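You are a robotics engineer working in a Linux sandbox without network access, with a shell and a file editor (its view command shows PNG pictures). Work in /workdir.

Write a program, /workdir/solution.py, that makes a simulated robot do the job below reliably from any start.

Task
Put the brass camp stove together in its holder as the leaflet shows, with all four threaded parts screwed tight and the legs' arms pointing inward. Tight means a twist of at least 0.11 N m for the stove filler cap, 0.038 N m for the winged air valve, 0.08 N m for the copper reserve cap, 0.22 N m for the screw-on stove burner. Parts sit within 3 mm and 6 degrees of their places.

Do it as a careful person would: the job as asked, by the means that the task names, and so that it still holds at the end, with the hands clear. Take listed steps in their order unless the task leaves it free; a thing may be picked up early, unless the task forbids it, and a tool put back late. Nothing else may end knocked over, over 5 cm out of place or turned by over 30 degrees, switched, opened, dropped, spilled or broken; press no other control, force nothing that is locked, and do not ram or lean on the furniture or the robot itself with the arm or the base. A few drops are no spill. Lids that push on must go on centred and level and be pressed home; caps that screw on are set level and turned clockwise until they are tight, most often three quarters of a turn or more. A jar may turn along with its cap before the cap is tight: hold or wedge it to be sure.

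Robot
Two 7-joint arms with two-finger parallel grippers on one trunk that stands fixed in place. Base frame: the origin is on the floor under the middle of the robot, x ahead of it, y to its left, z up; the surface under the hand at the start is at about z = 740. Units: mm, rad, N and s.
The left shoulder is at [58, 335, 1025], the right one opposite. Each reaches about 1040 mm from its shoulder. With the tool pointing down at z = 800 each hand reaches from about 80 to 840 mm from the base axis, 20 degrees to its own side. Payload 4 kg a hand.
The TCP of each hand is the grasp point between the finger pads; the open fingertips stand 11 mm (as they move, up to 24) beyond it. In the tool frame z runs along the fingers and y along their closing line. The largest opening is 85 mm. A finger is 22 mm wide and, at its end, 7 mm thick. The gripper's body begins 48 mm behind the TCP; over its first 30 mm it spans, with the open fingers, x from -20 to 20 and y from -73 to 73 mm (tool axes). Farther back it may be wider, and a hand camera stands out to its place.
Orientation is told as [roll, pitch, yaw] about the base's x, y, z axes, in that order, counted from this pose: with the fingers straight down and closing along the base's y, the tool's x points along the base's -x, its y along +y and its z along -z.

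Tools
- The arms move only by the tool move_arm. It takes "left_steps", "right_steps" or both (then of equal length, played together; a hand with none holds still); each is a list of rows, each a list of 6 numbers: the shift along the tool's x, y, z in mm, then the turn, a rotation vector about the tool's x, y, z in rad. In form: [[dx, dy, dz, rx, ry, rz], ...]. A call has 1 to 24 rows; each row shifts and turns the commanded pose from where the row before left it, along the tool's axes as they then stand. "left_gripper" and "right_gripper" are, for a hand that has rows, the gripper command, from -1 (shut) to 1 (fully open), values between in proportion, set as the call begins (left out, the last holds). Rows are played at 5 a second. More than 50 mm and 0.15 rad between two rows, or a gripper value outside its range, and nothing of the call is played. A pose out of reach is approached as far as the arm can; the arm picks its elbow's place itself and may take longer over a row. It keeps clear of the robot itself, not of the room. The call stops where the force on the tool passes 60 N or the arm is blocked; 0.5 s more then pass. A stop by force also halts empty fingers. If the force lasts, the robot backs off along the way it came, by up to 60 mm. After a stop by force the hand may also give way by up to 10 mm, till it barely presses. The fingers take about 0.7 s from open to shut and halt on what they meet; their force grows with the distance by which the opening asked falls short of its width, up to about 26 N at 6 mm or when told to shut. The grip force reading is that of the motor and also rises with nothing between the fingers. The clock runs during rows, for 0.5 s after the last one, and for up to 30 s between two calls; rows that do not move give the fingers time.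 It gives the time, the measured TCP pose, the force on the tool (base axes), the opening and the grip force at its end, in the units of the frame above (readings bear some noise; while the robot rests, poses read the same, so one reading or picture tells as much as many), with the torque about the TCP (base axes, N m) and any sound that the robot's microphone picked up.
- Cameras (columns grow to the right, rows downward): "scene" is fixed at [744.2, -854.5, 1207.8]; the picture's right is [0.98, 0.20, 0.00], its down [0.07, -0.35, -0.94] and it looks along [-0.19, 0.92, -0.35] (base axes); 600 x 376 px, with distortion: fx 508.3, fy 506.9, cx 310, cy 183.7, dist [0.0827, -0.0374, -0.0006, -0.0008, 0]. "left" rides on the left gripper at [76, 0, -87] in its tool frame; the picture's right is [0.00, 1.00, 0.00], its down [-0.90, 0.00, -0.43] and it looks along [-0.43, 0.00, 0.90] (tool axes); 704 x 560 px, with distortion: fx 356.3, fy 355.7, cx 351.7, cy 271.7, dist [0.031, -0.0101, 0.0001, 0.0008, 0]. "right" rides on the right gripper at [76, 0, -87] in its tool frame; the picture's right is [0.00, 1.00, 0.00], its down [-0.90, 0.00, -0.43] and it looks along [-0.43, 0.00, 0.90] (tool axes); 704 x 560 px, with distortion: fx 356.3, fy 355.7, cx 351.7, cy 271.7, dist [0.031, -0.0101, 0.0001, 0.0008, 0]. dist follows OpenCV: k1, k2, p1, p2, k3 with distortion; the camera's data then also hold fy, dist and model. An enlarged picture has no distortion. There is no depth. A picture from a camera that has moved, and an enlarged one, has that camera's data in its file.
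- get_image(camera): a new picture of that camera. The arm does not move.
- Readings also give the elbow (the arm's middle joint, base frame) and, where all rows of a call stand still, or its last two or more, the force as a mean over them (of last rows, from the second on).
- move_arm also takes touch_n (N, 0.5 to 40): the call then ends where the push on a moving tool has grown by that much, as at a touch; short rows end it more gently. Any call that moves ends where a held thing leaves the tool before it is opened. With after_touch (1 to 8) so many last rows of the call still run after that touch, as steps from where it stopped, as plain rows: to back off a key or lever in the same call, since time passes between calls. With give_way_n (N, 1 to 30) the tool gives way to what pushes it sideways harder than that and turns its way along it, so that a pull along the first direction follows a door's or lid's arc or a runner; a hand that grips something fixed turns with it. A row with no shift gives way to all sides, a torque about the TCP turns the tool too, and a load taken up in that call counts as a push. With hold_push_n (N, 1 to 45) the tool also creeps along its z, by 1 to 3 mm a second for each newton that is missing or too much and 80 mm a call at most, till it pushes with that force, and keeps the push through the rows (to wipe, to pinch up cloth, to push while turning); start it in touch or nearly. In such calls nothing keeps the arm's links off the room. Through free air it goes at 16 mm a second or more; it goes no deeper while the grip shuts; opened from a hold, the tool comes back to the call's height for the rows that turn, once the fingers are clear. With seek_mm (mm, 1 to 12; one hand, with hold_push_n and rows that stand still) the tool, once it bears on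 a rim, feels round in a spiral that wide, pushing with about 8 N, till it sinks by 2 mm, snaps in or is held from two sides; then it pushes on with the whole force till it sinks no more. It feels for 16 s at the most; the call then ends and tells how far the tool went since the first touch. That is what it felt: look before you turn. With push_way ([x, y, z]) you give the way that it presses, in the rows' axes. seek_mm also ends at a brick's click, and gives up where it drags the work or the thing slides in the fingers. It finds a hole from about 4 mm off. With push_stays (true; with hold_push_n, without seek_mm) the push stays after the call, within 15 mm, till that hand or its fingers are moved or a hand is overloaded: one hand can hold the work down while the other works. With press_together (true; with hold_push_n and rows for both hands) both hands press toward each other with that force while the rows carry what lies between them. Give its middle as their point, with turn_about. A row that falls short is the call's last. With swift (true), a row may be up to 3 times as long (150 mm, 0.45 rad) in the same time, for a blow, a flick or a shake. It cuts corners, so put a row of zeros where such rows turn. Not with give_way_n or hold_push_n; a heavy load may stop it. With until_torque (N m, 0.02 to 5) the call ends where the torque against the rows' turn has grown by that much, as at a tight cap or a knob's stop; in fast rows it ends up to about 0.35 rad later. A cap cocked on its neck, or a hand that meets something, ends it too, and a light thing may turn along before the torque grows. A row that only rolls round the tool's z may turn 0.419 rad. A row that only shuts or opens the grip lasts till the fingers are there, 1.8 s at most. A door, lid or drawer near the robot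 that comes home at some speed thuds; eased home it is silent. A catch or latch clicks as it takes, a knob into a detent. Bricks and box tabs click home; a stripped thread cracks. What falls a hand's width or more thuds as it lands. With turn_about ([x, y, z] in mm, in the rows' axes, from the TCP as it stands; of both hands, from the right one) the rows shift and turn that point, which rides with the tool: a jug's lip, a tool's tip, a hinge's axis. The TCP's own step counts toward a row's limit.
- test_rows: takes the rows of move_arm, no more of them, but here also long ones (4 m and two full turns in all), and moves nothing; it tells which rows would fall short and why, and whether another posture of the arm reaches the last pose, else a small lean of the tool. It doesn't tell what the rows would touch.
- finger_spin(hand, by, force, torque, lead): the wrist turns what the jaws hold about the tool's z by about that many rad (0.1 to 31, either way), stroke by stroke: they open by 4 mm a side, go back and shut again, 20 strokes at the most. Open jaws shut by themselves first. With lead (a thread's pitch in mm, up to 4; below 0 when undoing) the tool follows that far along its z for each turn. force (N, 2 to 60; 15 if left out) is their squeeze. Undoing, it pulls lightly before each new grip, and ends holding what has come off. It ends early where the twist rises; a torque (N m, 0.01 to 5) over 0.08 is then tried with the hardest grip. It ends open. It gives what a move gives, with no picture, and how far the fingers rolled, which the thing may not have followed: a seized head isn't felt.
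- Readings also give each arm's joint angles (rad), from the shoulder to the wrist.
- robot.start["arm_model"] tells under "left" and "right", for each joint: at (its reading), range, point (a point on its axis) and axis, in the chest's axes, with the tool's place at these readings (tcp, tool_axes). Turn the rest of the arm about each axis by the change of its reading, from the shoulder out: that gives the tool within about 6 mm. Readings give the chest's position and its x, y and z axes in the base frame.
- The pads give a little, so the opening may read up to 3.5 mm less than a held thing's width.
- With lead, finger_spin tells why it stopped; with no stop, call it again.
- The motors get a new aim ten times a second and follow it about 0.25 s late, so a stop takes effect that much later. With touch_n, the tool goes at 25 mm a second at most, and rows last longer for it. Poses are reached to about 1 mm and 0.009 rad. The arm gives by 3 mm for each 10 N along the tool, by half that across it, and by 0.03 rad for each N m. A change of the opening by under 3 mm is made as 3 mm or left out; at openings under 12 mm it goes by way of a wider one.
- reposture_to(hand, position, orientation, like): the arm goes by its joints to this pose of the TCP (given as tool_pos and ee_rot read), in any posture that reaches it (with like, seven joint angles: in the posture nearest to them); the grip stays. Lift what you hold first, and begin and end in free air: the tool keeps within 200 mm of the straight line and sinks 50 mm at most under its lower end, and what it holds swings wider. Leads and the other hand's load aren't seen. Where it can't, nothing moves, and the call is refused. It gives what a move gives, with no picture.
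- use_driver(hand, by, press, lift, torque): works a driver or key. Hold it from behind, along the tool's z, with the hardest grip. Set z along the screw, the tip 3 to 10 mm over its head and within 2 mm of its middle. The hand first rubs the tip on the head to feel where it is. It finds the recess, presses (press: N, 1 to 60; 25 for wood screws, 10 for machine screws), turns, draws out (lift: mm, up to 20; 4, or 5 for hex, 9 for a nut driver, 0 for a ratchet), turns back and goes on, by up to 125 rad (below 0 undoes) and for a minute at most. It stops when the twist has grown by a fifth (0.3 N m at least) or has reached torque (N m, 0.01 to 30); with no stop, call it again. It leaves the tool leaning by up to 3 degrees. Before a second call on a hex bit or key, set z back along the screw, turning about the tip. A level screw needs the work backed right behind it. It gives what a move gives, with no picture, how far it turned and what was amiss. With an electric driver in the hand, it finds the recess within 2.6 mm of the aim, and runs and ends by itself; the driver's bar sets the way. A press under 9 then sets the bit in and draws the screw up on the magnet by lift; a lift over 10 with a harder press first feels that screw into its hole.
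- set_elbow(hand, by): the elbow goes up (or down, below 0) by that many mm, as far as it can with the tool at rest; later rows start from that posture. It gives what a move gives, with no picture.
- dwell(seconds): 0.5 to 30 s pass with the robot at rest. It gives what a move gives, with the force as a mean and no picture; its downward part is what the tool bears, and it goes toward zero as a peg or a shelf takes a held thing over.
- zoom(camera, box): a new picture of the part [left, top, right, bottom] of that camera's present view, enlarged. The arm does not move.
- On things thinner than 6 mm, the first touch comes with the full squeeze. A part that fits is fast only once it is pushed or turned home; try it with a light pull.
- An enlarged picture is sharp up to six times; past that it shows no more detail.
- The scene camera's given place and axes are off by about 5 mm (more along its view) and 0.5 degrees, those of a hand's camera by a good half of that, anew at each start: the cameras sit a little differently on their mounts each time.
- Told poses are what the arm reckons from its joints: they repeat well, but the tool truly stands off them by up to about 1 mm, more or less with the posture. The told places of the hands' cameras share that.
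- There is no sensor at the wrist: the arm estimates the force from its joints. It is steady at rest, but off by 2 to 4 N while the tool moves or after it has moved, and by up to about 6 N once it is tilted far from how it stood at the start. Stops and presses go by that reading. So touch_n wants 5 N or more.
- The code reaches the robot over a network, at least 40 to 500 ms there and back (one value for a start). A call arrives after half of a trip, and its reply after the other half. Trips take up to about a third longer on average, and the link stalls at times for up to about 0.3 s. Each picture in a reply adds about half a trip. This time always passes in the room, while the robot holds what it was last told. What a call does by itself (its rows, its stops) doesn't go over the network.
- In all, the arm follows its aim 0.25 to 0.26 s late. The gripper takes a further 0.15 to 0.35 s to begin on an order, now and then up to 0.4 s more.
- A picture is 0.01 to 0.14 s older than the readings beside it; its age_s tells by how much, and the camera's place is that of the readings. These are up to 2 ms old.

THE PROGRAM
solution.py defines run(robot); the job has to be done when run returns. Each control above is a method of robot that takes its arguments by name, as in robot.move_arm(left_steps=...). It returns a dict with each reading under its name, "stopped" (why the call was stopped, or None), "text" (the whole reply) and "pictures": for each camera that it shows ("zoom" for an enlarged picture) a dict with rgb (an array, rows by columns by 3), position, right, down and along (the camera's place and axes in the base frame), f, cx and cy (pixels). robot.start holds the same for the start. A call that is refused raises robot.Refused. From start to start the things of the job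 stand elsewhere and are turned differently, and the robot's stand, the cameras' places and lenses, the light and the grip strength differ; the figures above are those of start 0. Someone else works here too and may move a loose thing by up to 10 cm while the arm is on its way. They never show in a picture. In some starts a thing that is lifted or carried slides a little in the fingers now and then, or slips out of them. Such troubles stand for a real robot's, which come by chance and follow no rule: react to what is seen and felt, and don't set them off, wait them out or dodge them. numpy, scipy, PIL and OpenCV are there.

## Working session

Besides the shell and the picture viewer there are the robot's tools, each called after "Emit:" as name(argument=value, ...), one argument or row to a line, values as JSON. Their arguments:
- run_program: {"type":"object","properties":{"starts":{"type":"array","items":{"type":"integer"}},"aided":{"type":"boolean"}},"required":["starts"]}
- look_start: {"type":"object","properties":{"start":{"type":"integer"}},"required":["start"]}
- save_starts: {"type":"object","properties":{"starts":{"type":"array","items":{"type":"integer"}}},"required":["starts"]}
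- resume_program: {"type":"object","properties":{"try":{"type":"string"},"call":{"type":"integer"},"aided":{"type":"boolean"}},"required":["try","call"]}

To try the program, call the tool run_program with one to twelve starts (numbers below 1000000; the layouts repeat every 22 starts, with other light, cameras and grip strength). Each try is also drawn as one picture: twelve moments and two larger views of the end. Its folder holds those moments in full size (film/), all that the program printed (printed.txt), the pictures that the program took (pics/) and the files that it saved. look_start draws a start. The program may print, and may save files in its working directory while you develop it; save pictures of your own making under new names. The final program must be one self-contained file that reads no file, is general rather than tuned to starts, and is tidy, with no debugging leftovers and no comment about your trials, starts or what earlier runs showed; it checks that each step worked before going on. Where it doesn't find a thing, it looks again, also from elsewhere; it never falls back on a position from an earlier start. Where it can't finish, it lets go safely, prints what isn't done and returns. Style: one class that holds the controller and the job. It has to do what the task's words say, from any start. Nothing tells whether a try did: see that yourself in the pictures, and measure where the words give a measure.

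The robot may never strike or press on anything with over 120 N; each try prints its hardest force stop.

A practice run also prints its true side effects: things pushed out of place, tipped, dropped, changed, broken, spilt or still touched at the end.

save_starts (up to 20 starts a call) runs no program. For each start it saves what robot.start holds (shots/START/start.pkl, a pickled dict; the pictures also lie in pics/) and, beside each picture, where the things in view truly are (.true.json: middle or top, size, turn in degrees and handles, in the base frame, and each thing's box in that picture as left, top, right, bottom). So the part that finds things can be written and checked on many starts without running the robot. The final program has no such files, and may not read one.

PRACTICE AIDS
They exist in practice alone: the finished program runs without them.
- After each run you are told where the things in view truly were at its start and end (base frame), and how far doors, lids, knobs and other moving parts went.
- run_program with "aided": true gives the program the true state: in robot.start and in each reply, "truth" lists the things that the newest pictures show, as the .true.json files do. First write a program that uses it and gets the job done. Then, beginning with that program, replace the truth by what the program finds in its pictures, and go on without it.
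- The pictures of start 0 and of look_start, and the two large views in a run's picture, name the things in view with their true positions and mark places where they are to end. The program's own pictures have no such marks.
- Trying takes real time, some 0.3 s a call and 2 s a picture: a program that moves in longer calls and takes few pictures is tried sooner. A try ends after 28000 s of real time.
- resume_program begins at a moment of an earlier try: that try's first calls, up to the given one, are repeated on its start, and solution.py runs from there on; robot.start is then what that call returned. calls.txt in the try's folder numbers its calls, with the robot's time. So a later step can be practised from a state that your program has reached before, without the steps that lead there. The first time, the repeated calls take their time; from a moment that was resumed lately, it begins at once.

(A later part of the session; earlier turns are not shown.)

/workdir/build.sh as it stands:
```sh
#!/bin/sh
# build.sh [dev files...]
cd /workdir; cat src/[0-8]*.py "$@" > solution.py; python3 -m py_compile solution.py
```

```bash
cd /workdir; grep -n -B14 -A22 "Setback" runs/041_start15/log.txt | cut -c1-210
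```

```text
155- 645  1097  held [-0.1  0.1  0.9] [-0.2  0.4  0. ] 0.76 196
156- 645  1097  body [ 0.3 -0.  -0. ] 0.1 0.72 591
157- 650  1106    touch=5 [635.6  55.  902.1] F [-1.6  0.2  1. ] Mz -0.04 gap 20.0 r11 the force on the tool ch
158- 650  1106  let go at [  0.2   0.6 120.2]
159- 652  1108 == inner flame cap real 1997
160- 660  1121  body [ 0.1  0.1 -0. ] 0.0 0.72 511
161- 660  1121  found l [637.6  57.5 869.5] tilt 1.8 misfit [ 1.  -0.3  1.8  0. ] [2, 0.74, 0.81, 0.89]
162- 660  1121 == outer flame cap real 2011
163- 667  1133  found r [ 808.4 -144.2  752.4] tilt 0.3 moved 1 [2, 0.79, 0.86, 0.68]
164- 667  1133  plan r seat 0 cost 28 w 30 gap 6 lean 10/10 tip [-0.7  0.   7.3] 2s
165- 676  1148  reach: part moved [ 0.1 -0.   0.1] err [-0.4  0.3 -1.7]
166- 678  1151  picked 29.6
167- 682  1156  held [-0.4  0.   1.1] [0.1 1.  0.1] 0.76 287
168- 682  1156  body [ 0.  -0.2  0. ] 0.1 0.75 596
169:Setback with the outer flame cap: the hand has no room the way it holds it.
170- 682  1156  RECOVER 29.6 32.0
171- 685  1165    touch=5 [ 805.6 -145.5  781. ] F [-3.6  1.8  4.7] Mz -0.16 gap 29.6 
172- 685  1165  let go at [263.9 -19.6   1.9]
173- 687  1168 == outer flame cap real 2074
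174- 693  1175  found r [ 808.5 -144.6  752.3] tilt 0.5 moved 2 [2, 0.65, 0.7, 0.82]
175- 693  1175  plan r seat 0 cost 33 w 30 gap 6 lean 10/10 tip [-0.7 -0.   7.3] 0s
176- 702  1186  reach: part moved [ 0.5 -0.   0.1] err [-0.3 -0.6 -0.1]
177- 704  1189  picked 29.2
178- 708  1194  held [-0.4  0.   1. ] [ 0.2 -0.3  0.1] 0.80 307
179- 708  1194  body [-0.1  0.  -0. ] 0.0 0.69 589
180- 713  1202    touch=5 [634.   57.  901.3] F [-2.3  0.9  3.1] Mz -0.07 gap 29.2 
181- 713  1202  let go at [  0.8   0.  120.3]
182- 715  1204 == outer flame cap real 2114
183- 723  1217  body [ 0.1 -0.  -0. ] -0.0 0.66 556
184- 723  1217  found l [637.8  56.  869.5] tilt 1.4 misfit [ 0.9 -0.3  1.4  0. ] [2, 0.71, 0.78, 0.67]
185- 723  1217 == windshield real 2128
186- 729  1225  found l [399.5  12.4 749.6] tilt 17.8 moved 1 [2, 0.71, 0.76, 0.96]
187- 729  1225  plan l seat 0 cost 12 w 58 gap 6 lean 18/0 tip [-0. -0. 41.] 1s
188- 738  1235  reach: part moved [0.1 0.3 0.7] err [-0.8 -0.4 -0.4]
189- 740  1238  picked 58.0
190- 744  1245  held [-0.2  0.1  1.2] [-0.1  0.   0. ] 0.60 410
191- 744  1245  body [-0.1  0.1  0. ] 0.0 0.63 559
192- 749  1255    touch=5 [637.   55.6 876.3] F [-1.1 -0.8  1.8] Mz 0.15 gap 58.0 r22 the force on the tool ch
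193- 749  1255  let go at [ 0.4  0.7 65.6]
194- 751  1258 == windshield real 2189
195- 758  1263  body [0.1 0.  0. ] -0.0 0.61 866
196- 758  1263  found l [637.5  55.9 814.7] tilt 0.1 misfit [ 0.8 -0.5  0.1  0. ] [2, 0.76, 0.82, 0.61]
197- 758  1263 == leg real 2199
198- 764  1270  found l [370.  119.5 752.7] tilt 2.2 moved 1 [2, 0.61, 0.66, 0.87]
199- 764  1270  plan l seat 0 cost 15 w 6 gap 6 lean 2/0 tip [ -0.  -0. 100.] 5s
200- 773  1286  reach: part moved [-0.2 -0.8  0.2] err [-0.3 -0.9  1. ]
201- 777  1291  picked 6.8
202- 782  1299  held [12.  -0.3 12.1] [ 0.  11.9 -0.7] 0.64 353
203- 782  1299  body [0.1 0.3 0. ] -0.1 0.58 563
204:Setback with the leg: it slipped in the fingers.
205- 787  1309  RECOVER 0.0 25.8
206- 789  1311 == leg real 2274
207- 796  1318  body [-0.1 -0.   0. ] 0.1 0.53 907
208- 796  1318  found l [687.5 107.4 782.9] tilt 1.5 misfit [ 1.2 -0.4  1.5  0.1] [2, 0.52, 0.56, 0.88]
209- 796  1318 == leg real 2284
210- 802  1325  found l [407.8  85.9 752.8] tilt 2.4 moved 1 [2, 0.64, 0.69, 0.92]
211- 802  1325  plan l seat 0 cost 13 w 6 gap 6 lean 2/0 tip [ -0.   0. 100.] 1s
212- 811  1336  reach: part moved [-0.8  0.4  0.2] err [0.3 0.4 0.6]
213- 816  1341  picked 6.4
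214- 820  1347  held [-0.4 -0.   0.2] [-0.  -0.2 -0.3] 0.61 276
215- 820  1347  body [ 0.  -0.1 -0. ] -0.0 0.72 464
216- 825  1357    touch=5 [568.1  75.1 908. ] F [-1.  -1.5  1.2] Mz 0.11 gap 6.4 r16 the force on the tool ch
217- 825  1357  let go at [-61.6 -35.9  33.9]
218- 827  1359 == leg real 2336
219- 834  1365  body [ 0.1 -0.4  0. ] 0.0 0.45 739
220- 834  1365  found l [568.4  74.2 783.1] tilt 1.6 misfit [ 1.7 -0.2  1.6  0. ] [2, 0.48, 0.53, 0.88]
221- 834  1365 == leg real 2362
222- 840  1380  found l [445.2  52.8 753. ] tilt 2.3 moved 1 [2, 0.6, 0.65, 0.92]
223- 840  1380  plan l seat 0 cost 17 w 6 gap 6 lean 2/0 tip [ -0.  -0. 100.] 0s
224- 848  1390  reach: part moved [-0.2  0.3 -0.3] err [-0.  -1.1  0.4]
225- 853  1395  picked 6.4
226- 857  1400  held [ 1.1 -0.1  2.1] [0.  1.6 1. ] 0.58 276
```

```bash
cd /workdir; ./build.sh; awk 'length>120' solution.py | wc -l; grep -n "open(\|pickle\|truth\|development" solution.py; wc -l solution.py; cp solution.py dev/solution_042.py; cp -r src dev/src_v7
```

```text
0
1110:def in_the_open(kind, pose, solids):
1124:        each.score *= np.interp(in_the_open(kind, each.pose, others), (.6, .78), (.5, 1))
1314:            best.promise = best.score * lure ** .5 * in_the_open(kind, best.pose, plugged(others))
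1999 solution.py
```

Emit:
run_program(
  starts=[198,199,200,201,202,203,204,205,206,207,208,209],
)

```text
start 198: the program ran to its end; ended at 1647 s after 960 calls; force stops 0; side effects: none; picture: runs/042_start198/film.png
truly, at the start (base frame, mm): spirit cup middle [523.0, -96.0, 746.0], turned -8.0 degrees; inner flame cap middle [821.0, 16.0, 750.0], turned -40.0 degrees; black outer flame cap middle [906.0, -68.0, 755.0], turned -75.0 degrees; stove windshield middle [414.0, 151.0, 787.0], turned -41.0 degrees; stove leg middle [364.0, 110.0, 820.0], turned -131.0 degrees; stove leg middle [402.0, 77.0, 820.0], turned -131.0 degrees; stove leg middle [439.0, 44.0, 820.0], turned -131.0 degrees; iron pot ring middle [526.0, 218.0, 768.0], turned -41.0 degrees; stove filler cap middle [513.0, -177.0, 751.0], turned -140.0 degrees; winged air valve middle [703.0, 121.0, 746.0], turned -3.0 degrees; copper reserve cap middle [831.0, -43.0, 761.0], turned 127.0 degrees; screw-on stove burner middle [587.0, -255.0, 758.0], turned -78.0 degrees; stove frame board middle [467.0, 150.0, 756.0], turned -41.0 degrees; brass stove body middle [610.0, 22.0, 796.0], turned -45.0 degrees; stove leaflet middle [794.0, 253.0, 873.0], turned -50.0 degrees; stove burner board middle [731.0, -118.0, 751.0], turned -45.0 degrees
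truly, at the end (base frame, mm): spirit cup middle [602.0, 21.0, 833.0], turned 21.0 degrees; black outer flame cap middle [601.0, 21.0, 882.0], turned 44.0 degrees; stove windshield middle [602.0, 21.0, 850.0], turned -30.0 degrees; stove leg middle [641.0, 60.0, 851.0], turned 44.0 degrees; stove leg middle [547.0, 36.0, 851.0], turned 164.0 degrees; stove leg middle [615.0, -33.0, 851.0], turned -76.0 degrees; iron pot ring middle [602.0, 21.0, 914.0], turned 14.0 degrees; stove filler cap middle [569.0, -10.0, 828.0], turned -128.0 degrees; winged air valve middle [569.0, -10.0, 842.0], turned -166.0 degrees; door lever middle [644.0, 872.0, 1021.0], turned to -0.0 degrees (shut 0.0, open 40.0)
truly, parts that move: door lever turns from 0 (shut) to 40 (open) degrees: -0 at the start, -0 to -0 on the way, -0 at the end
The stove is put together.

start 199: the program ran to its end; ended at 1459 s after 711 calls; force stops 0; side effects: st cup on the floor; picture: runs/042_start199/film.png
truly, at the start (base frame, mm): spirit cup middle [422.0, -60.0, 746.0], turned -157.0 degrees; inner flame cap middle [646.0, -144.0, 761.0], turned 150.0 degrees; black outer flame cap middle [582.0, -272.0, 755.0], turned 135.0 degrees; stove windshield middle [374.0, 190.0, 787.0], turned -48.0 degrees; stove leg middle [321.0, 154.0, 820.0], turned -138.0 degrees; stove leg middle [355.0, 118.0, 820.0], turned -138.0 degrees; stove leg middle [388.0, 81.0, 820.0], turned -138.0 degrees; iron pot ring middle [493.0, 245.0, 768.0], turned -48.0 degrees; stove filler cap middle [494.0, -11.0, 751.0], turned -109.0 degrees; winged air valve middle [767.0, 53.0, 746.0], turned -84.0 degrees; copper reserve cap middle [739.0, 4.0, 751.0], turned -32.0 degrees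; screw-on stove burner middle [444.0, -126.0, 757.0], turned 154.0 degrees; stove frame board middle [427.0, 184.0, 756.0], turned -48.0 degrees; brass stove body middle [575.0, 57.0, 796.0], turned -45.0 degrees; stove burner board middle [691.0, -148.0, 751.0], turned -34.0 degrees; stove leaflet middle [762.0, 316.0, 873.0], turned -32.0 degrees
truly, at the end (base frame, mm): spirit cup middle [390.0, -90.0, 6.0], turned 139.0 degrees; inner flame cap middle [646.0, -144.0, 761.0], turned 150.0 degrees; black outer flame cap middle [582.0, -272.0, 755.0], turned 135.0 degrees; stove windshield middle [374.0, 190.0, 787.0], turned -48.0 degrees; stove leg middle [321.0, 154.0, 820.0], turned -138.0 degrees; stove leg middle [355.0, 118.0, 820.0], turned -138.0 degrees; stove leg middle [388.0, 81.0, 820.0], turned -138.0 degrees; iron pot ring middle [493.0, 245.0, 768.0], turned -48.0 degrees; stove filler cap middle [534.0, 25.0, 828.0], turned -37.0 degrees; winged air valve middle [534.0, 25.0, 842.0], turned 165.0 degrees; copper reserve cap middle [555.0, 100.0, 824.0], turned -23.0 degrees; screw-on stove burner middle [444.0, -126.0, 757.0], turned 154.0 degrees; light switch rocker middle [802.0, 660.0, 1193.0], turned to 7.0 degrees (shut -7.0, open 7.0); stove frame board middle [427.0, 184.0, 756.0], turned -48.0 degrees
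truly, parts that move: light switch rocker turns from -7 (shut) to 7 (open) degrees: 7 at the start, 7 to 7 on the way, 7 at the end; door lever turns from 0 (shut) to 40 (open) degrees: -0 at the start, -0 to -0 on the way, -0 at the end
Setback with the spirit cup: it slipped in the fingers.
Stopped: the spirit cup was not found.
Not done: seating the spirit cup, seating the burner, seating the inner flame cap, seating the outer flame cap, seating the windshield, seating the leg, seating the leg, seating the leg, seating the pot ring.

start 200: the program ran to its end; ended at 1476 s after 891 calls; force stops 0; side effects: none; picture: runs/042_start200/film.png
truly, at the start (base frame, mm): spirit cup middle [670.0, 67.0, 746.0], turned 70.0 degrees; inner flame cap middle [800.0, -44.0, 749.0], turned -35.0 degrees; black outer flame cap middle [551.0, -196.0, 752.0], turned 153.0 degrees; stove windshield middle [430.0, -125.0, 775.0], turned 170.0 degrees; stove leg middle [333.0, 8.0, 820.0], turned -133.0 degrees; stove leg middle [369.0, -26.0, 820.0], turned -133.0 degrees; stove leg middle [406.0, -60.0, 820.0], turned -133.0 degrees; iron pot ring middle [497.0, 112.0, 768.0], turned -43.0 degrees; stove filler cap middle [486.0, -186.0, 751.0], turned 28.0 degrees; winged air valve middle [777.0, -360.0, 746.0], turned 18.0 degrees; copper reserve cap middle [631.0, -349.0, 749.0], turned 126.0 degrees; screw-on stove burner middle [789.0, -244.0, 766.0], turned -32.0 degrees; stove frame board middle [436.0, 46.0, 756.0], turned -43.0 degrees; brass stove body middle [610.0, -49.0, 796.0], turned -45.0 degrees; stove leaflet middle [787.0, 187.0, 873.0], turned -40.0 degrees
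truly, at the end (base frame, mm): spirit cup middle [601.0, -51.0, 833.0], turned 112.0 degrees; inner flame cap middle [602.0, -49.0, 879.0], turned 69.0 degrees; black outer flame cap middle [602.0, -49.0, 882.0], turned 150.0 degrees; stove windshield middle [601.0, -49.0, 850.0], turned 37.0 degrees; stove leg middle [641.0, -10.0, 851.0], turned 45.0 degrees; stove leg middle [547.0, -35.0, 851.0], turned 164.0 degrees; stove leg middle [615.0, -104.0, 851.0], turned -75.0 degrees; iron pot ring middle [602.0, -49.0, 914.0], turned -166.0 degrees; stove filler cap middle [569.0, -81.0, 828.0], turned -2.0 degrees; winged air valve middle [569.0, -81.0, 842.0], turned -165.0 degrees; copper reserve cap middle [590.0, -6.0, 824.0], turned 34.0 degrees; screw-on stove burner middle [601.0, -50.0, 857.0], turned -127.0 degrees; light switch rocker middle [837.0, 554.0, 1193.0], turned to 7.0 degrees (shut -7.0, open 7.0)
truly, parts that move: light switch rocker turns from -7 (shut) to 7 (open) degrees: 7 at the start, 7 to 7 on the way, 7 at the end
The stove is put together.

start 201: the program ran to its end; ended at 1520 s after 919 calls; force stops 0; side effects: none; picture: runs/042_start201/film.png
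truly, at the start (base frame, mm): spirit cup middle [641.0, 184.0, 746.0], turned -138.0 degrees; inner flame cap middle [613.0, -257.0, 749.0], turned -97.0 degrees; black outer flame cap middle [670.0, 119.0, 752.0], turned -27.0 degrees; stove windshield middle [455.0, -71.0, 775.0], turned 34.0 degrees; stove leg middle [286.0, 120.0, 820.0], turned -133.0 degrees; stove leg middle [322.0, 86.0, 820.0], turned -133.0 degrees; stove leg middle [359.0, 52.0, 820.0], turned -133.0 degrees; iron pot ring middle [451.0, 224.0, 768.0], turned -43.0 degrees; stove filler cap middle [454.0, 17.0, 751.0], turned -139.0 degrees; winged air valve middle [579.0, -105.0, 758.0], turned -39.0 degrees; copper reserve cap middle [396.0, -35.0, 749.0], turned 1.0 degrees; screw-on stove burner middle [709.0, 32.0, 768.0], turned -173.0 degrees; stove frame board middle [389.0, 158.0, 756.0], turned -43.0 degrees; brass stove body middle [575.0, 57.0, 796.0], turned -45.0 degrees; stove burner board middle [679.0, -99.0, 751.0], turned -45.0 degrees; stove leaflet middle [783.0, 274.0, 873.0], turned -39.0 degrees
truly, at the end (base frame, mm): spirit cup middle [566.0, 56.0, 833.0], turned -108.0 degrees; black outer flame cap middle [566.0, 56.0, 882.0], turned -131.0 degrees; stove windshield middle [564.0, 57.0, 850.0], turned 14.0 degrees; stove leg middle [605.0, 97.0, 851.0], turned 45.0 degrees; stove leg middle [512.0, 71.0, 851.0], turned 165.0 degrees; stove leg middle [580.0, 3.0, 851.0], turned -75.0 degrees; iron pot ring middle [567.0, 56.0, 914.0], turned -45.0 degrees; stove filler cap middle [534.0, 25.0, 828.0], turned -120.0 degrees; winged air valve middle [534.0, 25.0, 842.0], turned 165.0 degrees; copper reserve cap middle [554.0, 101.0, 824.0], turned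 97.0 degrees; screw-on stove burner middle [566.0, 57.0, 857.0], turned -61.0 degrees; light switch rocker middle [802.0, 660.0, 1193.0], turned to 7.0 degrees (shut -7.0, open 7.0)
truly, parts that move: light switch rocker turns from -7 (shut) to 7 (open) degrees: 7 at the start, 7 to 7 on the way, 7 at the end
Setback with the reserve cap: it is no longer where it was.
The stove is put together.

start 202: the program ran to its end; ended at 1847 s after 931 calls; force stops 0; side effects: none; picture: runs/042_start202/film.png
truly, at the start (base frame, mm): spirit cup middle [485.0, 147.0, 758.0], turned 116.0 degrees; inner flame cap middle [805.0, 61.0, 749.0], turned -164.0 degrees; black outer flame cap middle [751.0, 105.0, 752.0], turned 57.0 degrees; stove windshield middle [530.0, -126.0, 775.0], turned -38.0 degrees; stove leg middle [416.0, 116.0, 820.0], turned -137.0 degrees; stove leg middle [450.0, 80.0, 820.0], turned -137.0 degrees; stove leg middle [484.0, 43.0, 820.0], turned -137.0 degrees; iron pot ring middle [589.0, 207.0, 768.0], turned -47.0 degrees; stove filler cap middle [686.0, -269.0, 751.0], turned -49.0 degrees; winged air valve middle [596.0, -74.0, 746.0], turned 159.0 degrees; copper reserve cap middle [803.0, -17.0, 761.0], turned 8.0 degrees; screw-on stove burner middle [911.0, -171.0, 757.0], turned 46.0 degrees; stove frame board middle [523.0, 146.0, 756.0], turned -47.0 degrees; brass stove body middle [681.0, 22.0, 796.0], turned -45.0 degrees; stove leaflet middle [873.0, 274.0, 873.0], turned -46.0 degrees
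truly, at the end (base frame, mm): spirit cup middle [672.0, 21.0, 833.0], turned -80.0 degrees; inner flame cap middle [671.0, 21.0, 879.0], turned -134.0 degrees; black outer flame cap middle [672.0, 21.0, 882.0], turned 26.0 degrees; stove windshield middle [673.0, 21.0, 850.0], turned -23.0 degrees; stove leg middle [712.0, 60.0, 851.0], turned 45.0 degrees; stove leg middle [618.0, 36.0, 851.0], turned 164.0 degrees; stove leg middle [686.0, -33.0, 851.0], turned -75.0 degrees; iron pot ring middle [672.0, 21.0, 914.0], turned -165.0 degrees; stove filler cap middle [640.0, -10.0, 828.0], turned -35.0 degrees; winged air valve middle [640.0, -10.0, 842.0], turned -136.0 degrees
The stove is put together.

start 203: the program ran to its end; ended at 2147 s after 1032 calls; force stops 0; side effects: none; picture: runs/042_start203/film.png
truly, at the start (base frame, mm): spirit cup middle [404.0, 226.0, 758.0], turned -80.0 degrees; inner flame cap middle [234.0, -200.0, 749.0], turned 119.0 degrees; black outer flame cap middle [580.0, -66.0, 752.0], turned 178.0 degrees; stove windshield middle [308.0, -27.0, 775.0], turned -51.0 degrees; stove leg middle [322.0, 216.0, 820.0], turned 179.0 degrees; stove leg middle [320.0, 166.0, 820.0], turned 179.0 degrees; stove leg middle [319.0, 116.0, 820.0], turned 179.0 degrees; iron pot ring middle [509.0, 162.0, 768.0], turned -91.0 degrees; stove filler cap middle [581.0, -192.0, 751.0], turned -129.0 degrees; winged air valve middle [357.0, -290.0, 746.0], turned 24.0 degrees; copper reserve cap middle [471.0, -292.0, 749.0], turned 110.0 degrees; screw-on stove burner middle [569.0, 16.0, 757.0], turned 101.0 degrees; stove burner board middle [410.0, -200.0, 751.0], turned -90.0 degrees; brass stove body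 middle [447.0, -16.0, 796.0], turned -90.0 degrees; stove frame board middle [419.0, 164.0, 756.0], turned -91.0 degrees; green t-shirt middle [710.0, -384.0, 775.0], its own corners (two of the hem, then the upper outer ends) [[715.0, -303.0, 742.0], [733.0, -379.0, 741.0], [612.0, -400.0, 741.0], [783.0, -323.0, 743.0]], the middle of its top edge [658.0, -476.0, 742.0], 17% lying open
truly, at the end (base frame, mm): spirit cup middle [439.0, -9.0, 833.0], turned 90.0 degrees; black outer flame cap middle [441.0, -10.0, 882.0], turned 178.0 degrees; stove windshield middle [440.0, -11.0, 850.0], turned -22.0 degrees; stove leg middle [496.0, -10.0, 851.0], turned -1.0 degrees; stove leg middle [412.0, 39.0, 851.0], turned 119.0 degrees; stove leg middle [412.0, -58.0, 851.0], turned -121.0 degrees; iron pot ring middle [440.0, -8.0, 914.0], turned -31.0 degrees; stove filler cap middle [395.0, -9.0, 828.0], turned -96.0 degrees; winged air valve middle [395.0, -9.0, 842.0], turned 31.0 degrees; copper reserve cap middle [463.0, 29.0, 824.0], turned 49.0 degrees; screw-on stove burner middle [440.0, -10.0, 857.0], turned -67.0 degrees; green t-shirt middle [710.0, -384.0, 775.0], its own corners (two of the hem, then the upper outer ends) [[715.0, -303.0, 742.0], [733.0, -379.0, 741.0], [612.0, -400.0, 741.0], [783.0, -323.0, 743.0]], the middle of its top edge [658.0, -476.0, 742.0], 17% lying open; stove burner board middle [410.0, -200.0, 751.0], turned -90.0 degrees
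truly, parts that move: light switch rocker turns from -7 (shut) to 7 (open) degrees: 7 at the start, 7 to 7 on the way, 7 at the end
The stove is put together.

start 204: the program ran to its end; ended at 1749 s after 944 calls; force stops 0; side effects: none; picture: runs/042_start204/film.png
truly, at the start (base frame, mm): spirit cup middle [430.0, 1.0, 746.0], turned -60.0 degrees; inner flame cap middle [824.0, -114.0, 749.0], turned 0.0 degrees; black outer flame cap middle [778.0, -143.0, 764.0], turned 8.0 degrees; stove windshield middle [386.0, 209.0, 787.0], turned -44.0 degrees; stove leg middle [335.0, 170.0, 820.0], turned -134.0 degrees; stove leg middle [371.0, 136.0, 820.0], turned -134.0 degrees; stove leg middle [407.0, 101.0, 820.0], turned -134.0 degrees; iron pot ring middle [501.0, 271.0, 768.0], turned -44.0 degrees; stove filler cap middle [701.0, 151.0, 751.0], turned 125.0 degrees; winged air valve middle [561.0, -45.0, 746.0], turned 101.0 degrees; copper reserve cap middle [727.0, 29.0, 761.0], turned -30.0 degrees; screw-on stove burner middle [530.0, 30.0, 764.0], turned -153.0 degrees; stove frame board middle [439.0, 206.0, 756.0], turned -44.0 degrees; brass stove body middle [610.0, 93.0, 796.0], turned -45.0 degrees; stove leaflet middle [824.0, 292.0, 873.0], turned -35.0 degrees
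truly, at the end (base frame, mm): spirit cup middle [600.0, 92.0, 833.0], turned -30.0 degrees; inner flame cap middle [600.0, 92.0, 879.0], turned 30.0 degrees; black outer flame cap middle [599.0, 92.0, 882.0], turned 36.0 degrees; stove windshield middle [599.0, 92.0, 850.0], turned -14.0 degrees; stove leg middle [640.0, 131.0, 851.0], turned 45.0 degrees; stove leg middle [545.0, 106.0, 851.0], turned 164.0 degrees; stove leg middle [615.0, 38.0, 851.0], turned -75.0 degrees; iron pot ring middle [600.0, 91.0, 914.0], turned -105.0 degrees; stove filler cap middle [569.0, 60.0, 828.0], turned 20.0 degrees; winged air valve middle [569.0, 60.0, 842.0], turned -165.0 degrees; copper reserve cap middle [588.0, 135.0, 824.0], turned -91.0 degrees; screw-on stove burner middle [600.0, 92.0, 857.0], turned 165.0 degrees; stove frame board middle [439.0, 207.0, 756.0], turned -44.0 degrees
The stove is put together.

start 205: the program ran to its end; ended at 1668 s after 913 calls; force stops 0; side effects: none; picture: runs/042_start205/film.png
truly, at the start (base frame, mm): spirit cup middle [586.0, -17.0, 746.0], turned 163.0 degrees; inner flame cap middle [705.0, -168.0, 761.0], turned 90.0 degrees; black outer flame cap middle [979.0, -23.0, 752.0], turned -133.0 degrees; stove windshield middle [529.0, 168.0, 787.0], turned 54.0 degrees; stove leg middle [467.0, 127.0, 820.0], turned -132.0 degrees; stove leg middle [504.0, 93.0, 820.0], turned -132.0 degrees; stove leg middle [541.0, 60.0, 820.0], turned -132.0 degrees; iron pot ring middle [631.0, 233.0, 768.0], turned -42.0 degrees; stove filler cap middle [861.0, 103.0, 751.0], turned 158.0 degrees; winged air valve middle [698.0, -267.0, 746.0], turned -168.0 degrees; copper reserve cap middle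 [959.0, -143.0, 749.0], turned 11.0 degrees; screw-on stove burner middle [627.0, -130.0, 757.0], turned 56.0 degrees; stove frame board middle [571.0, 166.0, 756.0], turned -42.0 degrees; brass stove body middle [716.0, 57.0, 796.0], turned -45.0 degrees
truly, at the end (base frame, mm): spirit cup middle [707.0, 56.0, 833.0], turned 177.0 degrees; inner flame cap middle [707.0, 57.0, 879.0], turned 44.0 degrees; black outer flame cap middle [708.0, 57.0, 882.0], turned -147.0 degrees; stove windshield middle [708.0, 57.0, 850.0], turned 128.0 degrees; stove leg middle [747.0, 96.0, 851.0], turned 44.0 degrees; stove leg middle [653.0, 71.0, 851.0], turned 164.0 degrees; stove leg middle [721.0, 3.0, 851.0], turned -75.0 degrees; iron pot ring middle [707.0, 57.0, 914.0], turned -165.0 degrees; stove filler cap middle [675.0, 25.0, 828.0], turned 127.0 degrees; winged air valve middle [675.0, 25.0, 842.0], turned 134.0 degrees; screw-on stove burner middle [707.0, 57.0, 857.0], turned -8.0 degrees
The stove is put together.

start 206: the program ran to its end; ended at 1731 s after 910 calls; force stops 0; side effects: none; picture: runs/042_start206/film.png
truly, at the start (base frame, mm): spirit cup middle [428.0, 168.0, 758.0], turned 114.0 degrees; inner flame cap middle [764.0, 130.0, 749.0], turned 119.0 degrees; black outer flame cap middle [542.0, -58.0, 752.0], turned -133.0 degrees; stove windshield middle [453.0, 49.0, 775.0], turned 138.0 degrees; stove leg middle [324.0, 171.0, 820.0], turned -135.0 degrees; stove leg middle [360.0, 135.0, 820.0], turned -135.0 degrees; stove leg middle [395.0, 100.0, 820.0], turned -135.0 degrees; iron pot ring middle [492.0, 269.0, 768.0], turned -45.0 degrees; stove filler cap middle [689.0, 169.0, 751.0],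 turned 11.0 degrees; winged air valve middle [664.0, -64.0, 758.0], turned 102.0 degrees; copper reserve cap middle [754.0, -35.0, 761.0], turned -3.0 degrees; screw-on stove burner middle [528.0, 18.0, 757.0], turned 130.0 degrees; stove frame board middle [429.0, 205.0, 756.0], turned -45.0 degrees; brass stove body middle [610.0, 93.0, 796.0], turned -45.0 degrees
truly, at the end (base frame, mm): spirit cup middle [600.0, 93.0, 833.0], turned -142.0 degrees; inner flame cap middle [600.0, 92.0, 879.0], turned 74.0 degrees; black outer flame cap middle [601.0, 91.0, 882.0], turned -133.0 degrees; stove windshield middle [601.0, 91.0, 850.0], turned 93.0 degrees; stove leg middle [640.0, 132.0, 851.0], turned 45.0 degrees; stove leg middle [547.0, 107.0, 851.0], turned 165.0 degrees; stove leg middle [615.0, 38.0, 851.0], turned -75.0 degrees; iron pot ring middle [602.0, 92.0, 914.0], turned -45.0 degrees; stove filler cap middle [569.0, 61.0, 828.0], turned 25.0 degrees; winged air valve middle [569.0, 61.0, 842.0], turned 120.0 degrees; screw-on stove burner middle [601.0, 92.0, 857.0], turned -101.0 degrees; stove frame board middle [429.0, 205.0, 756.0], turned -45.0 degrees
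The stove is put together.

start 207: the program ran to its end; ended at 1635 s after 882 calls; force stops 0; side effects: none; picture: runs/042_start207/film.png
truly, at the start (base frame, mm): spirit cup middle [441.0, 25.0, 746.0], turned 123.0 degrees; inner flame cap middle [652.0, -190.0, 749.0], turned -11.0 degrees; black outer flame cap middle [775.0, -36.0, 764.0], turned -123.0 degrees; stove windshield middle [475.0, 229.0, 787.0], turned -43.0 degrees; stove leg middle [425.0, 189.0, 820.0], turned -133.0 degrees; stove leg middle [462.0, 155.0, 820.0], turned -133.0 degrees; stove leg middle [498.0, 121.0, 820.0], turned -133.0 degrees; iron pot ring middle [589.0, 294.0, 768.0], turned -43.0 degrees; stove filler cap middle [491.0, -20.0, 751.0], turned -119.0 degrees; winged air valve middle [741.0, -235.0, 746.0], turned 72.0 degrees; copper reserve cap middle [693.0, -83.0, 761.0], turned 128.0 degrees; screw-on stove burner middle [588.0, -52.0, 757.0], turned -148.0 degrees; stove frame board middle [528.0, 227.0, 756.0], turned -43.0 degrees; stove burner board middle [753.0, -82.0, 751.0], turned -44.0 degrees; brass stove body middle [681.0, 93.0, 796.0], turned -45.0 degrees
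truly, at the end (base frame, mm): spirit cup middle [672.0, 91.0, 833.0], turned 102.0 degrees; inner flame cap middle [672.0, 92.0, 879.0], turned -42.0 degrees; black outer flame cap middle [671.0, 92.0, 882.0], turned -108.0 degrees; stove windshield middle [671.0, 91.0, 850.0], turned -58.0 degrees; stove leg middle [712.0, 131.0, 851.0], turned 44.0 degrees; stove leg middle [618.0, 107.0, 851.0], turned 164.0 degrees; stove leg middle [686.0, 38.0, 851.0], turned -76.0 degrees; iron pot ring middle [671.0, 92.0, 914.0], turned -45.0 degrees; stove filler cap middle [640.0, 60.0, 828.0], turned -98.0 degrees; winged air valve middle [640.0, 60.0, 842.0], turned 0.0 degrees; copper reserve cap middle [661.0, 135.0, 824.0], turned 110.0 degrees; screw-on stove burner middle [672.0, 92.0, 857.0], turned 157.0 degrees; stove frame board middle [528.0, 227.0, 756.0], turned -43.0 degrees
The stove is put together.

start 208: the program ran to its end; ended at 1855 s after 994 calls; force stops 0; side effects: none; picture: runs/042_start208/film.png
truly, at the start (base frame, mm): spirit cup middle [418.0, 14.0, 746.0], turned -132.0 degrees; inner flame cap middle [742.0, -165.0, 749.0], turned -37.0 degrees; black outer flame cap middle [746.0, 78.0, 752.0], turned -117.0 degrees; stove windshield middle [375.0, 152.0, 787.0], turned 33.0 degrees; stove leg middle [292.0, 133.0, 820.0], turned -135.0 degrees; stove leg middle [327.0, 97.0, 820.0], turned -135.0 degrees; stove leg middle [362.0, 62.0, 820.0], turned -135.0 degrees; iron pot ring middle [461.0, 230.0, 768.0], turned -45.0 degrees; stove filler cap middle [426.0, -74.0, 751.0], turned 126.0 degrees; winged air valve middle [491.0, -79.0, 746.0], turned -107.0 degrees; copper reserve cap middle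 [633.0, -142.0, 761.0], turned -35.0 degrees; screw-on stove burner middle [502.0, -138.0, 757.0], turned 96.0 degrees; stove frame board middle [397.0, 166.0, 756.0], turned -45.0 degrees; brass stove body middle [575.0, 57.0, 796.0], turned -45.0 degrees; stove burner board middle [679.0, -99.0, 751.0], turned -45.0 degrees
truly, at the end (base frame, mm): spirit cup middle [566.0, 57.0, 833.0], turned -147.0 degrees; inner flame cap middle [566.0, 57.0, 879.0], turned 53.0 degrees; black outer flame cap middle [566.0, 57.0, 882.0], turned -132.0 degrees; stove windshield middle [565.0, 56.0, 850.0], turned 6.0 degrees; stove leg middle [606.0, 96.0, 851.0], turned 45.0 degrees; stove leg middle [512.0, 72.0, 851.0], turned 164.0 degrees; stove leg middle [580.0, 3.0, 851.0], turned -75.0 degrees; iron pot ring middle [566.0, 56.0, 914.0], turned -45.0 degrees; stove filler cap middle [534.0, 25.0, 828.0], turned 103.0 degrees; winged air valve middle [534.0, 25.0, 842.0], turned -166.0 degrees; copper reserve cap middle [554.0, 100.0, 824.0], turned -36.0 degrees; screw-on stove burner middle [566.0, 57.0, 857.0], turned 36.0 degrees; light switch rocker middle [802.0, 660.0, 1193.0], turned to 7.0 degrees (shut -7.0, open 7.0)
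truly, parts that move: light switch rocker turns from -7 (shut) to 7 (open) degrees: 7 at the start, 7 to 7 on the way, 7 at the end; door lever turns from 0 (shut) to 40 (open) degrees: -0 at the start, -0 to -0 on the way, -0 at the end
The stove is put together.

start 209: the program ran to its end; ended at 1511 s after 917 calls; force stops 0; side effects: none; picture: runs/042_start209/film.png
truly, at the start (base frame, mm): spirit cup middle [473.0, 99.0, 758.0], turned -132.0 degrees; inner flame cap middle [785.0, -292.0, 761.0], turned 41.0 degrees; black outer flame cap middle [711.0, -376.0, 752.0], turned -9.0 degrees; stove windshield middle [384.0, -47.0, 782.0], turned -143.0 degrees; stove leg middle [432.0, 25.0, 820.0], turned -130.0 degrees; stove leg middle [471.0, -7.0, 820.0], turned -130.0 degrees; stove leg middle [509.0, -39.0, 820.0], turned -130.0 degrees; iron pot ring middle [591.0, 138.0, 768.0], turned -40.0 degrees; stove filler cap middle [629.0, -286.0, 751.0], turned 42.0 degrees; winged air valve middle [562.0, -89.0, 746.0], turned 56.0 degrees; copper reserve cap middle [530.0, -141.0, 749.0], turned 61.0 degrees; screw-on stove burner middle [950.0, -184.0, 757.0], turned 119.0 degrees; stove frame board middle [533.0, 69.0, 756.0], turned -40.0 degrees; brass stove body middle [681.0, -49.0, 796.0], turned -45.0 degrees
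truly, at the end (base frame, mm): spirit cup middle [672.0, -49.0, 833.0], turned 168.0 degrees; inner flame cap middle [671.0, -49.0, 879.0], turned 41.0 degrees; black outer flame cap middle [670.0, -49.0, 882.0], turned -9.0 degrees; stove windshield middle [670.0, -49.0, 850.0], turned 120.0 degrees; stove leg middle [712.0, -10.0, 851.0], turned 44.0 degrees; stove leg middle [617.0, -34.0, 851.0], turned 165.0 degrees; stove leg middle [685.0, -104.0, 851.0], turned -75.0 degrees; iron pot ring middle [672.0, -49.0, 914.0], turned -45.0 degrees; stove filler cap middle [639.0, -81.0, 828.0], turned 56.0 degrees; winged air valve middle [639.0, -81.0, 842.0], turned 15.0 degrees; copper reserve cap middle [660.0, -6.0, 824.0], turned 74.0 degrees; screw-on stove burner middle [671.0, -49.0, 857.0], turned -43.0 degrees
The stove is put together.
```

```bash
cd /workdir; ls runs/042_start199 | head; ls runs/042_start199/pics | tr '\n' ' ' | cut -c1-2500; echo; cat /tmp/tl.py; head -5 runs/042_start199/calls.txt | cut -c1-300
```

```text
calls.txt
film
film.png
pics
printed.txt
solution.py
000_left.json 000_left.png 000_right.json 000_right.png 000_scene.json 000_scene.png 005_zoom.json 005_zoom.png 008_zoom.json 008_zoom.png 009_zoom.json 009_zoom.png 013_zoom.json 013_zoom.png 014_zoom.json 014_zoom.png 018_zoom.json 018_zoom.png 019_zoom.json 019_zoom.png 024_zoom.json 024_zoom.png 028_zoom.json 028_zoom.png 029_zoom.json 029_zoom.png 032_zoom.json 032_zoom.png 033_zoom.json 033_zoom.png 037_zoom.json 037_zoom.png 038_zoom.json 038_zoom.png 042_zoom.json 042_zoom.png 046_zoom.json 046_zoom.png 050_zoom.json 050_zoom.png 054_zoom.json 054_zoom.png 059_zoom.json 059_zoom.png 063_zoom.json 063_zoom.png 067_zoom.json 067_zoom.png 071_zoom.json 071_zoom.png 072_zoom.json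 072_zoom.png 076_zoom.json 076_zoom.png 079_zoom.json 079_zoom.png 083_zoom.json 083_zoom.png 086_zoom.json 086_zoom.png 090_zoom.json 090_zoom.png 095_zoom.json 095_zoom.png 099_zoom.json 099_zoom.png 102_zoom.json 102_zoom.png 107_zoom.json 107_zoom.png 110_zoom.json 110_zoom.png 114_zoom.json 114_zoom.png 117_zoom.json 117_zoom.png 122_zoom.json 122_zoom.png 125_zoom.json 125_zoom.png 129_zoom.json 129_zoom.png 132_zoom.json 132_zoom.png 135_zoom.json 135_zoom.png 139_zoom.json 139_zoom.png 142_zoom.json 142_zoom.png 145_zoom.json 145_zoom.png 150_zoom.json 150_zoom.png 162_zoom.json 162_zoom.png 163_zoom.json 163_zoom.png 173_zoom.json 173_zoom.png 177_zoom.json 177_zoom.png 178_zoom.json 178_zoom.png 182_zoom.json 182_zoom.png 259_zoom.json 259_zoom.png 262_zoom.json 262_zoom.png 263_zoom.json 263_zoom.png 266_zoom.json 266_zoom.png 269_zoom.json 269_zoom.png 273_zoom.json 273_zoom.png 283_zoom.json 283_zoom.png 293_zoom.json 293_zoom.png 296_zoom.json 296_zoom.png 300_zoom.json 300_zoom.png 313_zoom.json 313_zoom.png 314_zoom.json 314_zoom.png 324_zoom.json 324_zoom.png 327_zoom.json 327_zoom.png 328_zoom.json 328_zoom.png 333_zoom.json 333_zoom.png 394_zoom.json 394_zoom.png 397_zoom.json 397_zoom.png 398_zoom.json 398_zoom.png 403_zoom.json 403_zoom.png 406_zoom.json 406_zoom.png 410_zoom.json 410_zoom.png 421_zoom.json 421_zoom.png 430_zoom.json 430_zoom.png 433_zoom.json 433_zoom.png 438_zoom.json 438_zoom.png 450_zoom.json 450_zoom.png 458_zoom.json 458_zoom.png 461_zoom.json 461_zoom.png 464_zoom.json 464_zoom.png 475_zoom.json 475_zoom.png 476_zoom.json 476_zoom.png 490_zoom.json 490_zoom.png 493_zoom.json 493_zoom.png 494_zoom.json 494_zoom.png 497_zoom.json 497_zoom.png 565_zoom.json 565_zoom.png 568_zoom.json 568_zoom.png 569_zoom.json 569_zoom.png 572_zoom.jso

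import sys,glob,cv2,numpy as np,json
d='/workdir/runs/'+sys.argv[1]; a,b=int(sys.argv[2]),int(sys.argv[3]); cols=int(sys.argv[4]); w=int(sys.argv[5]); only=sys.argv[6] if len(sys.argv)>6 else None
zc=[l.split() for l in open(d+'/calls.txt') if l.split()[-1]=='zoom']
F=sorted(glob.glob(d+'/pics/*_zoom.png'),key=lambda f:int(f.split('/')[-1].split('_')[0]))
assert len(F)==len(zc),(len(F),len(zc))
ims=[]
for z,f in zip(zc,F):
    if a<=int(z[0])<=b:
        j=json.load(open(f[:-4]+'.json')); scene=j['position'][1]<-700
        if only=='scene' and not scene: continue
        im=cv2.resize(cv2.imread(f),(w,int(w*.75)),interpolation=cv2.INTER_AREA); cv2.putText(im,f'{z[0]} {z[1]}s',(5,22),0,.7,(255,255,0),2); ims.append(im)
ims+=[0*ims[0]]*(-len(ims)%cols)
cv2.imwrite('/tmp/a.png',np.vstack([np.hstack(ims[i:i+cols]) for i in range(0,len(ims),cols)])); print(len(ims))
1 2.7 s move_arm
2 4.3 s move_arm
3 5.6 s dwell
4 5.9 s zoom
5 8.4 s move_arm
```

View /workdir/runs/042_start199/film.png

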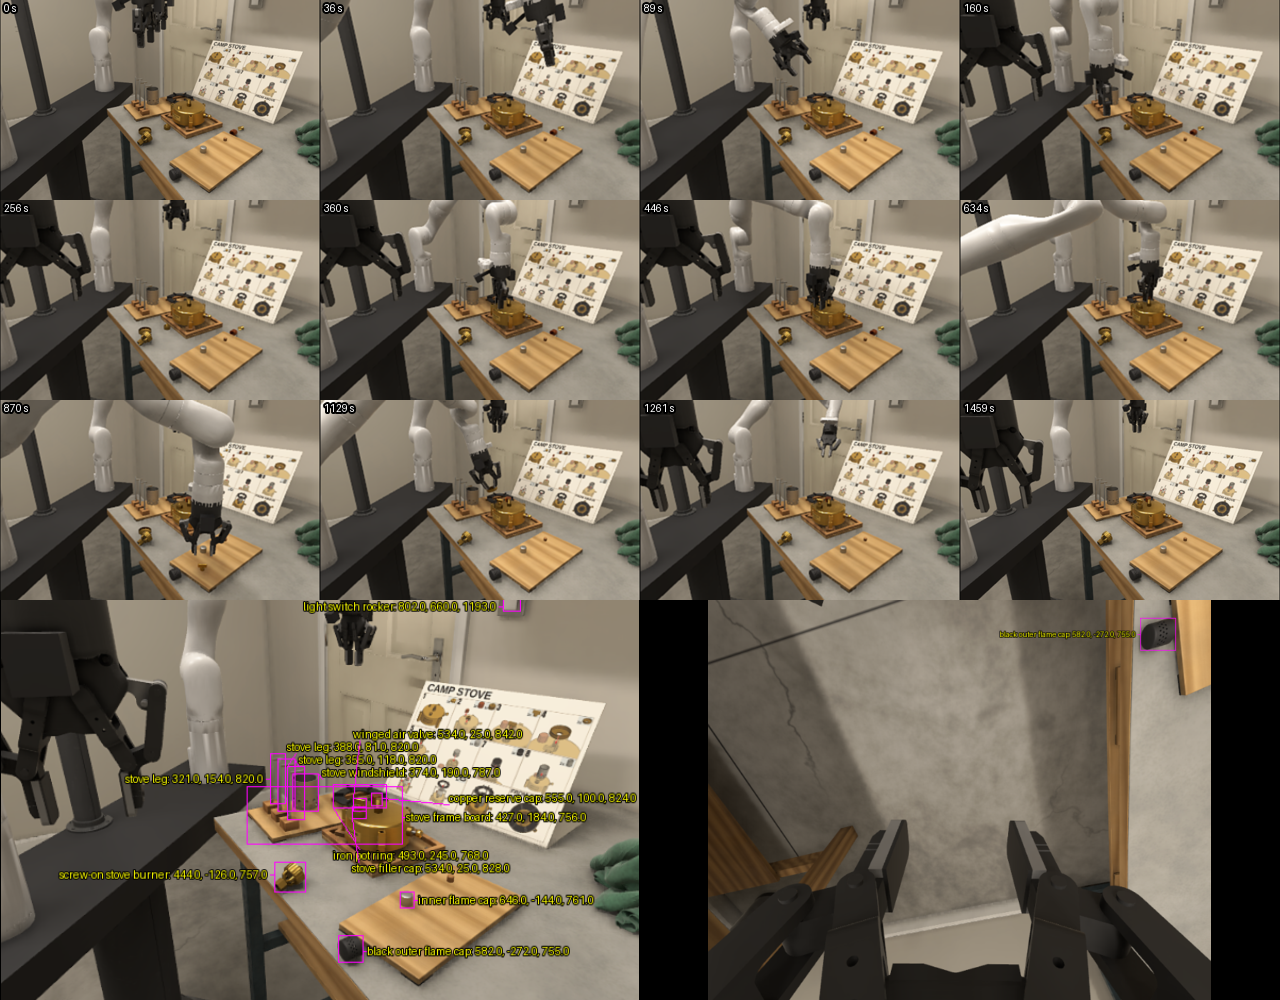

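```bash
cd /workdir; sed -n 560,612p runs/042_start199/calls.txt | tr '\n' ';'; python3 /tmp/tl.py 042_start199 565 625 3 460
```

```text
560 1118.9 s zoom;561 1122.9 s move_arm;562 1124.2 s dwell;563 1124.5 s zoom;564 1129.3 s move_arm;565 1130.6 s dwell;566 1130.9 s zoom;567 1137.4 s move_arm;568 1138.7 s dwell;569 1139.0 s zoom;570 1141.0 s move_arm;571 1142.3 s dwell;572 1142.6 s zoom;573 1147.3 s move_arm;574 1148.6 s dwell;575 1149.0 s zoom;576 1154.6 s move_arm;577 1156.0 s dwell;578 1156.3 s zoom;579 1162.2 s move_arm;580 1165.5 s move_arm;581 1166.9 s dwell;582 1167.2 s zoom;583 1173.6 s move_arm;584 1175.0 s dwell;585 1175.2 s zoom;586 1181.2 s move_arm;587 1182.5 s dwell;588 1182.8 s zoom;589 1186.2 s move_arm;590 1187.5 s dwell;591 1187.8 s zoom;592 1195.9 s move_arm;593 1201.0 s move_arm;594 1202.2 s dwell;595 1202.5 s zoom;596 1207.7 s move_arm;597 1209.0 s dwell;598 1209.2 s zoom;599 1213.2 s move_arm;600 1214.4 s dwell;601 1214.7 s zoom;602 1219.5 s move_arm;603 1220.8 s dwell;604 1221.1 s zoom;605 1226.4 s move_arm;606 1227.6 s dwell;607 1228.0 s zoom;608 1230.7 s move_arm;609 1232.0 s dwell;610 1232.3 s zoom;611 1236.1 s move_arm;612 1237.4 s dwell;21
```

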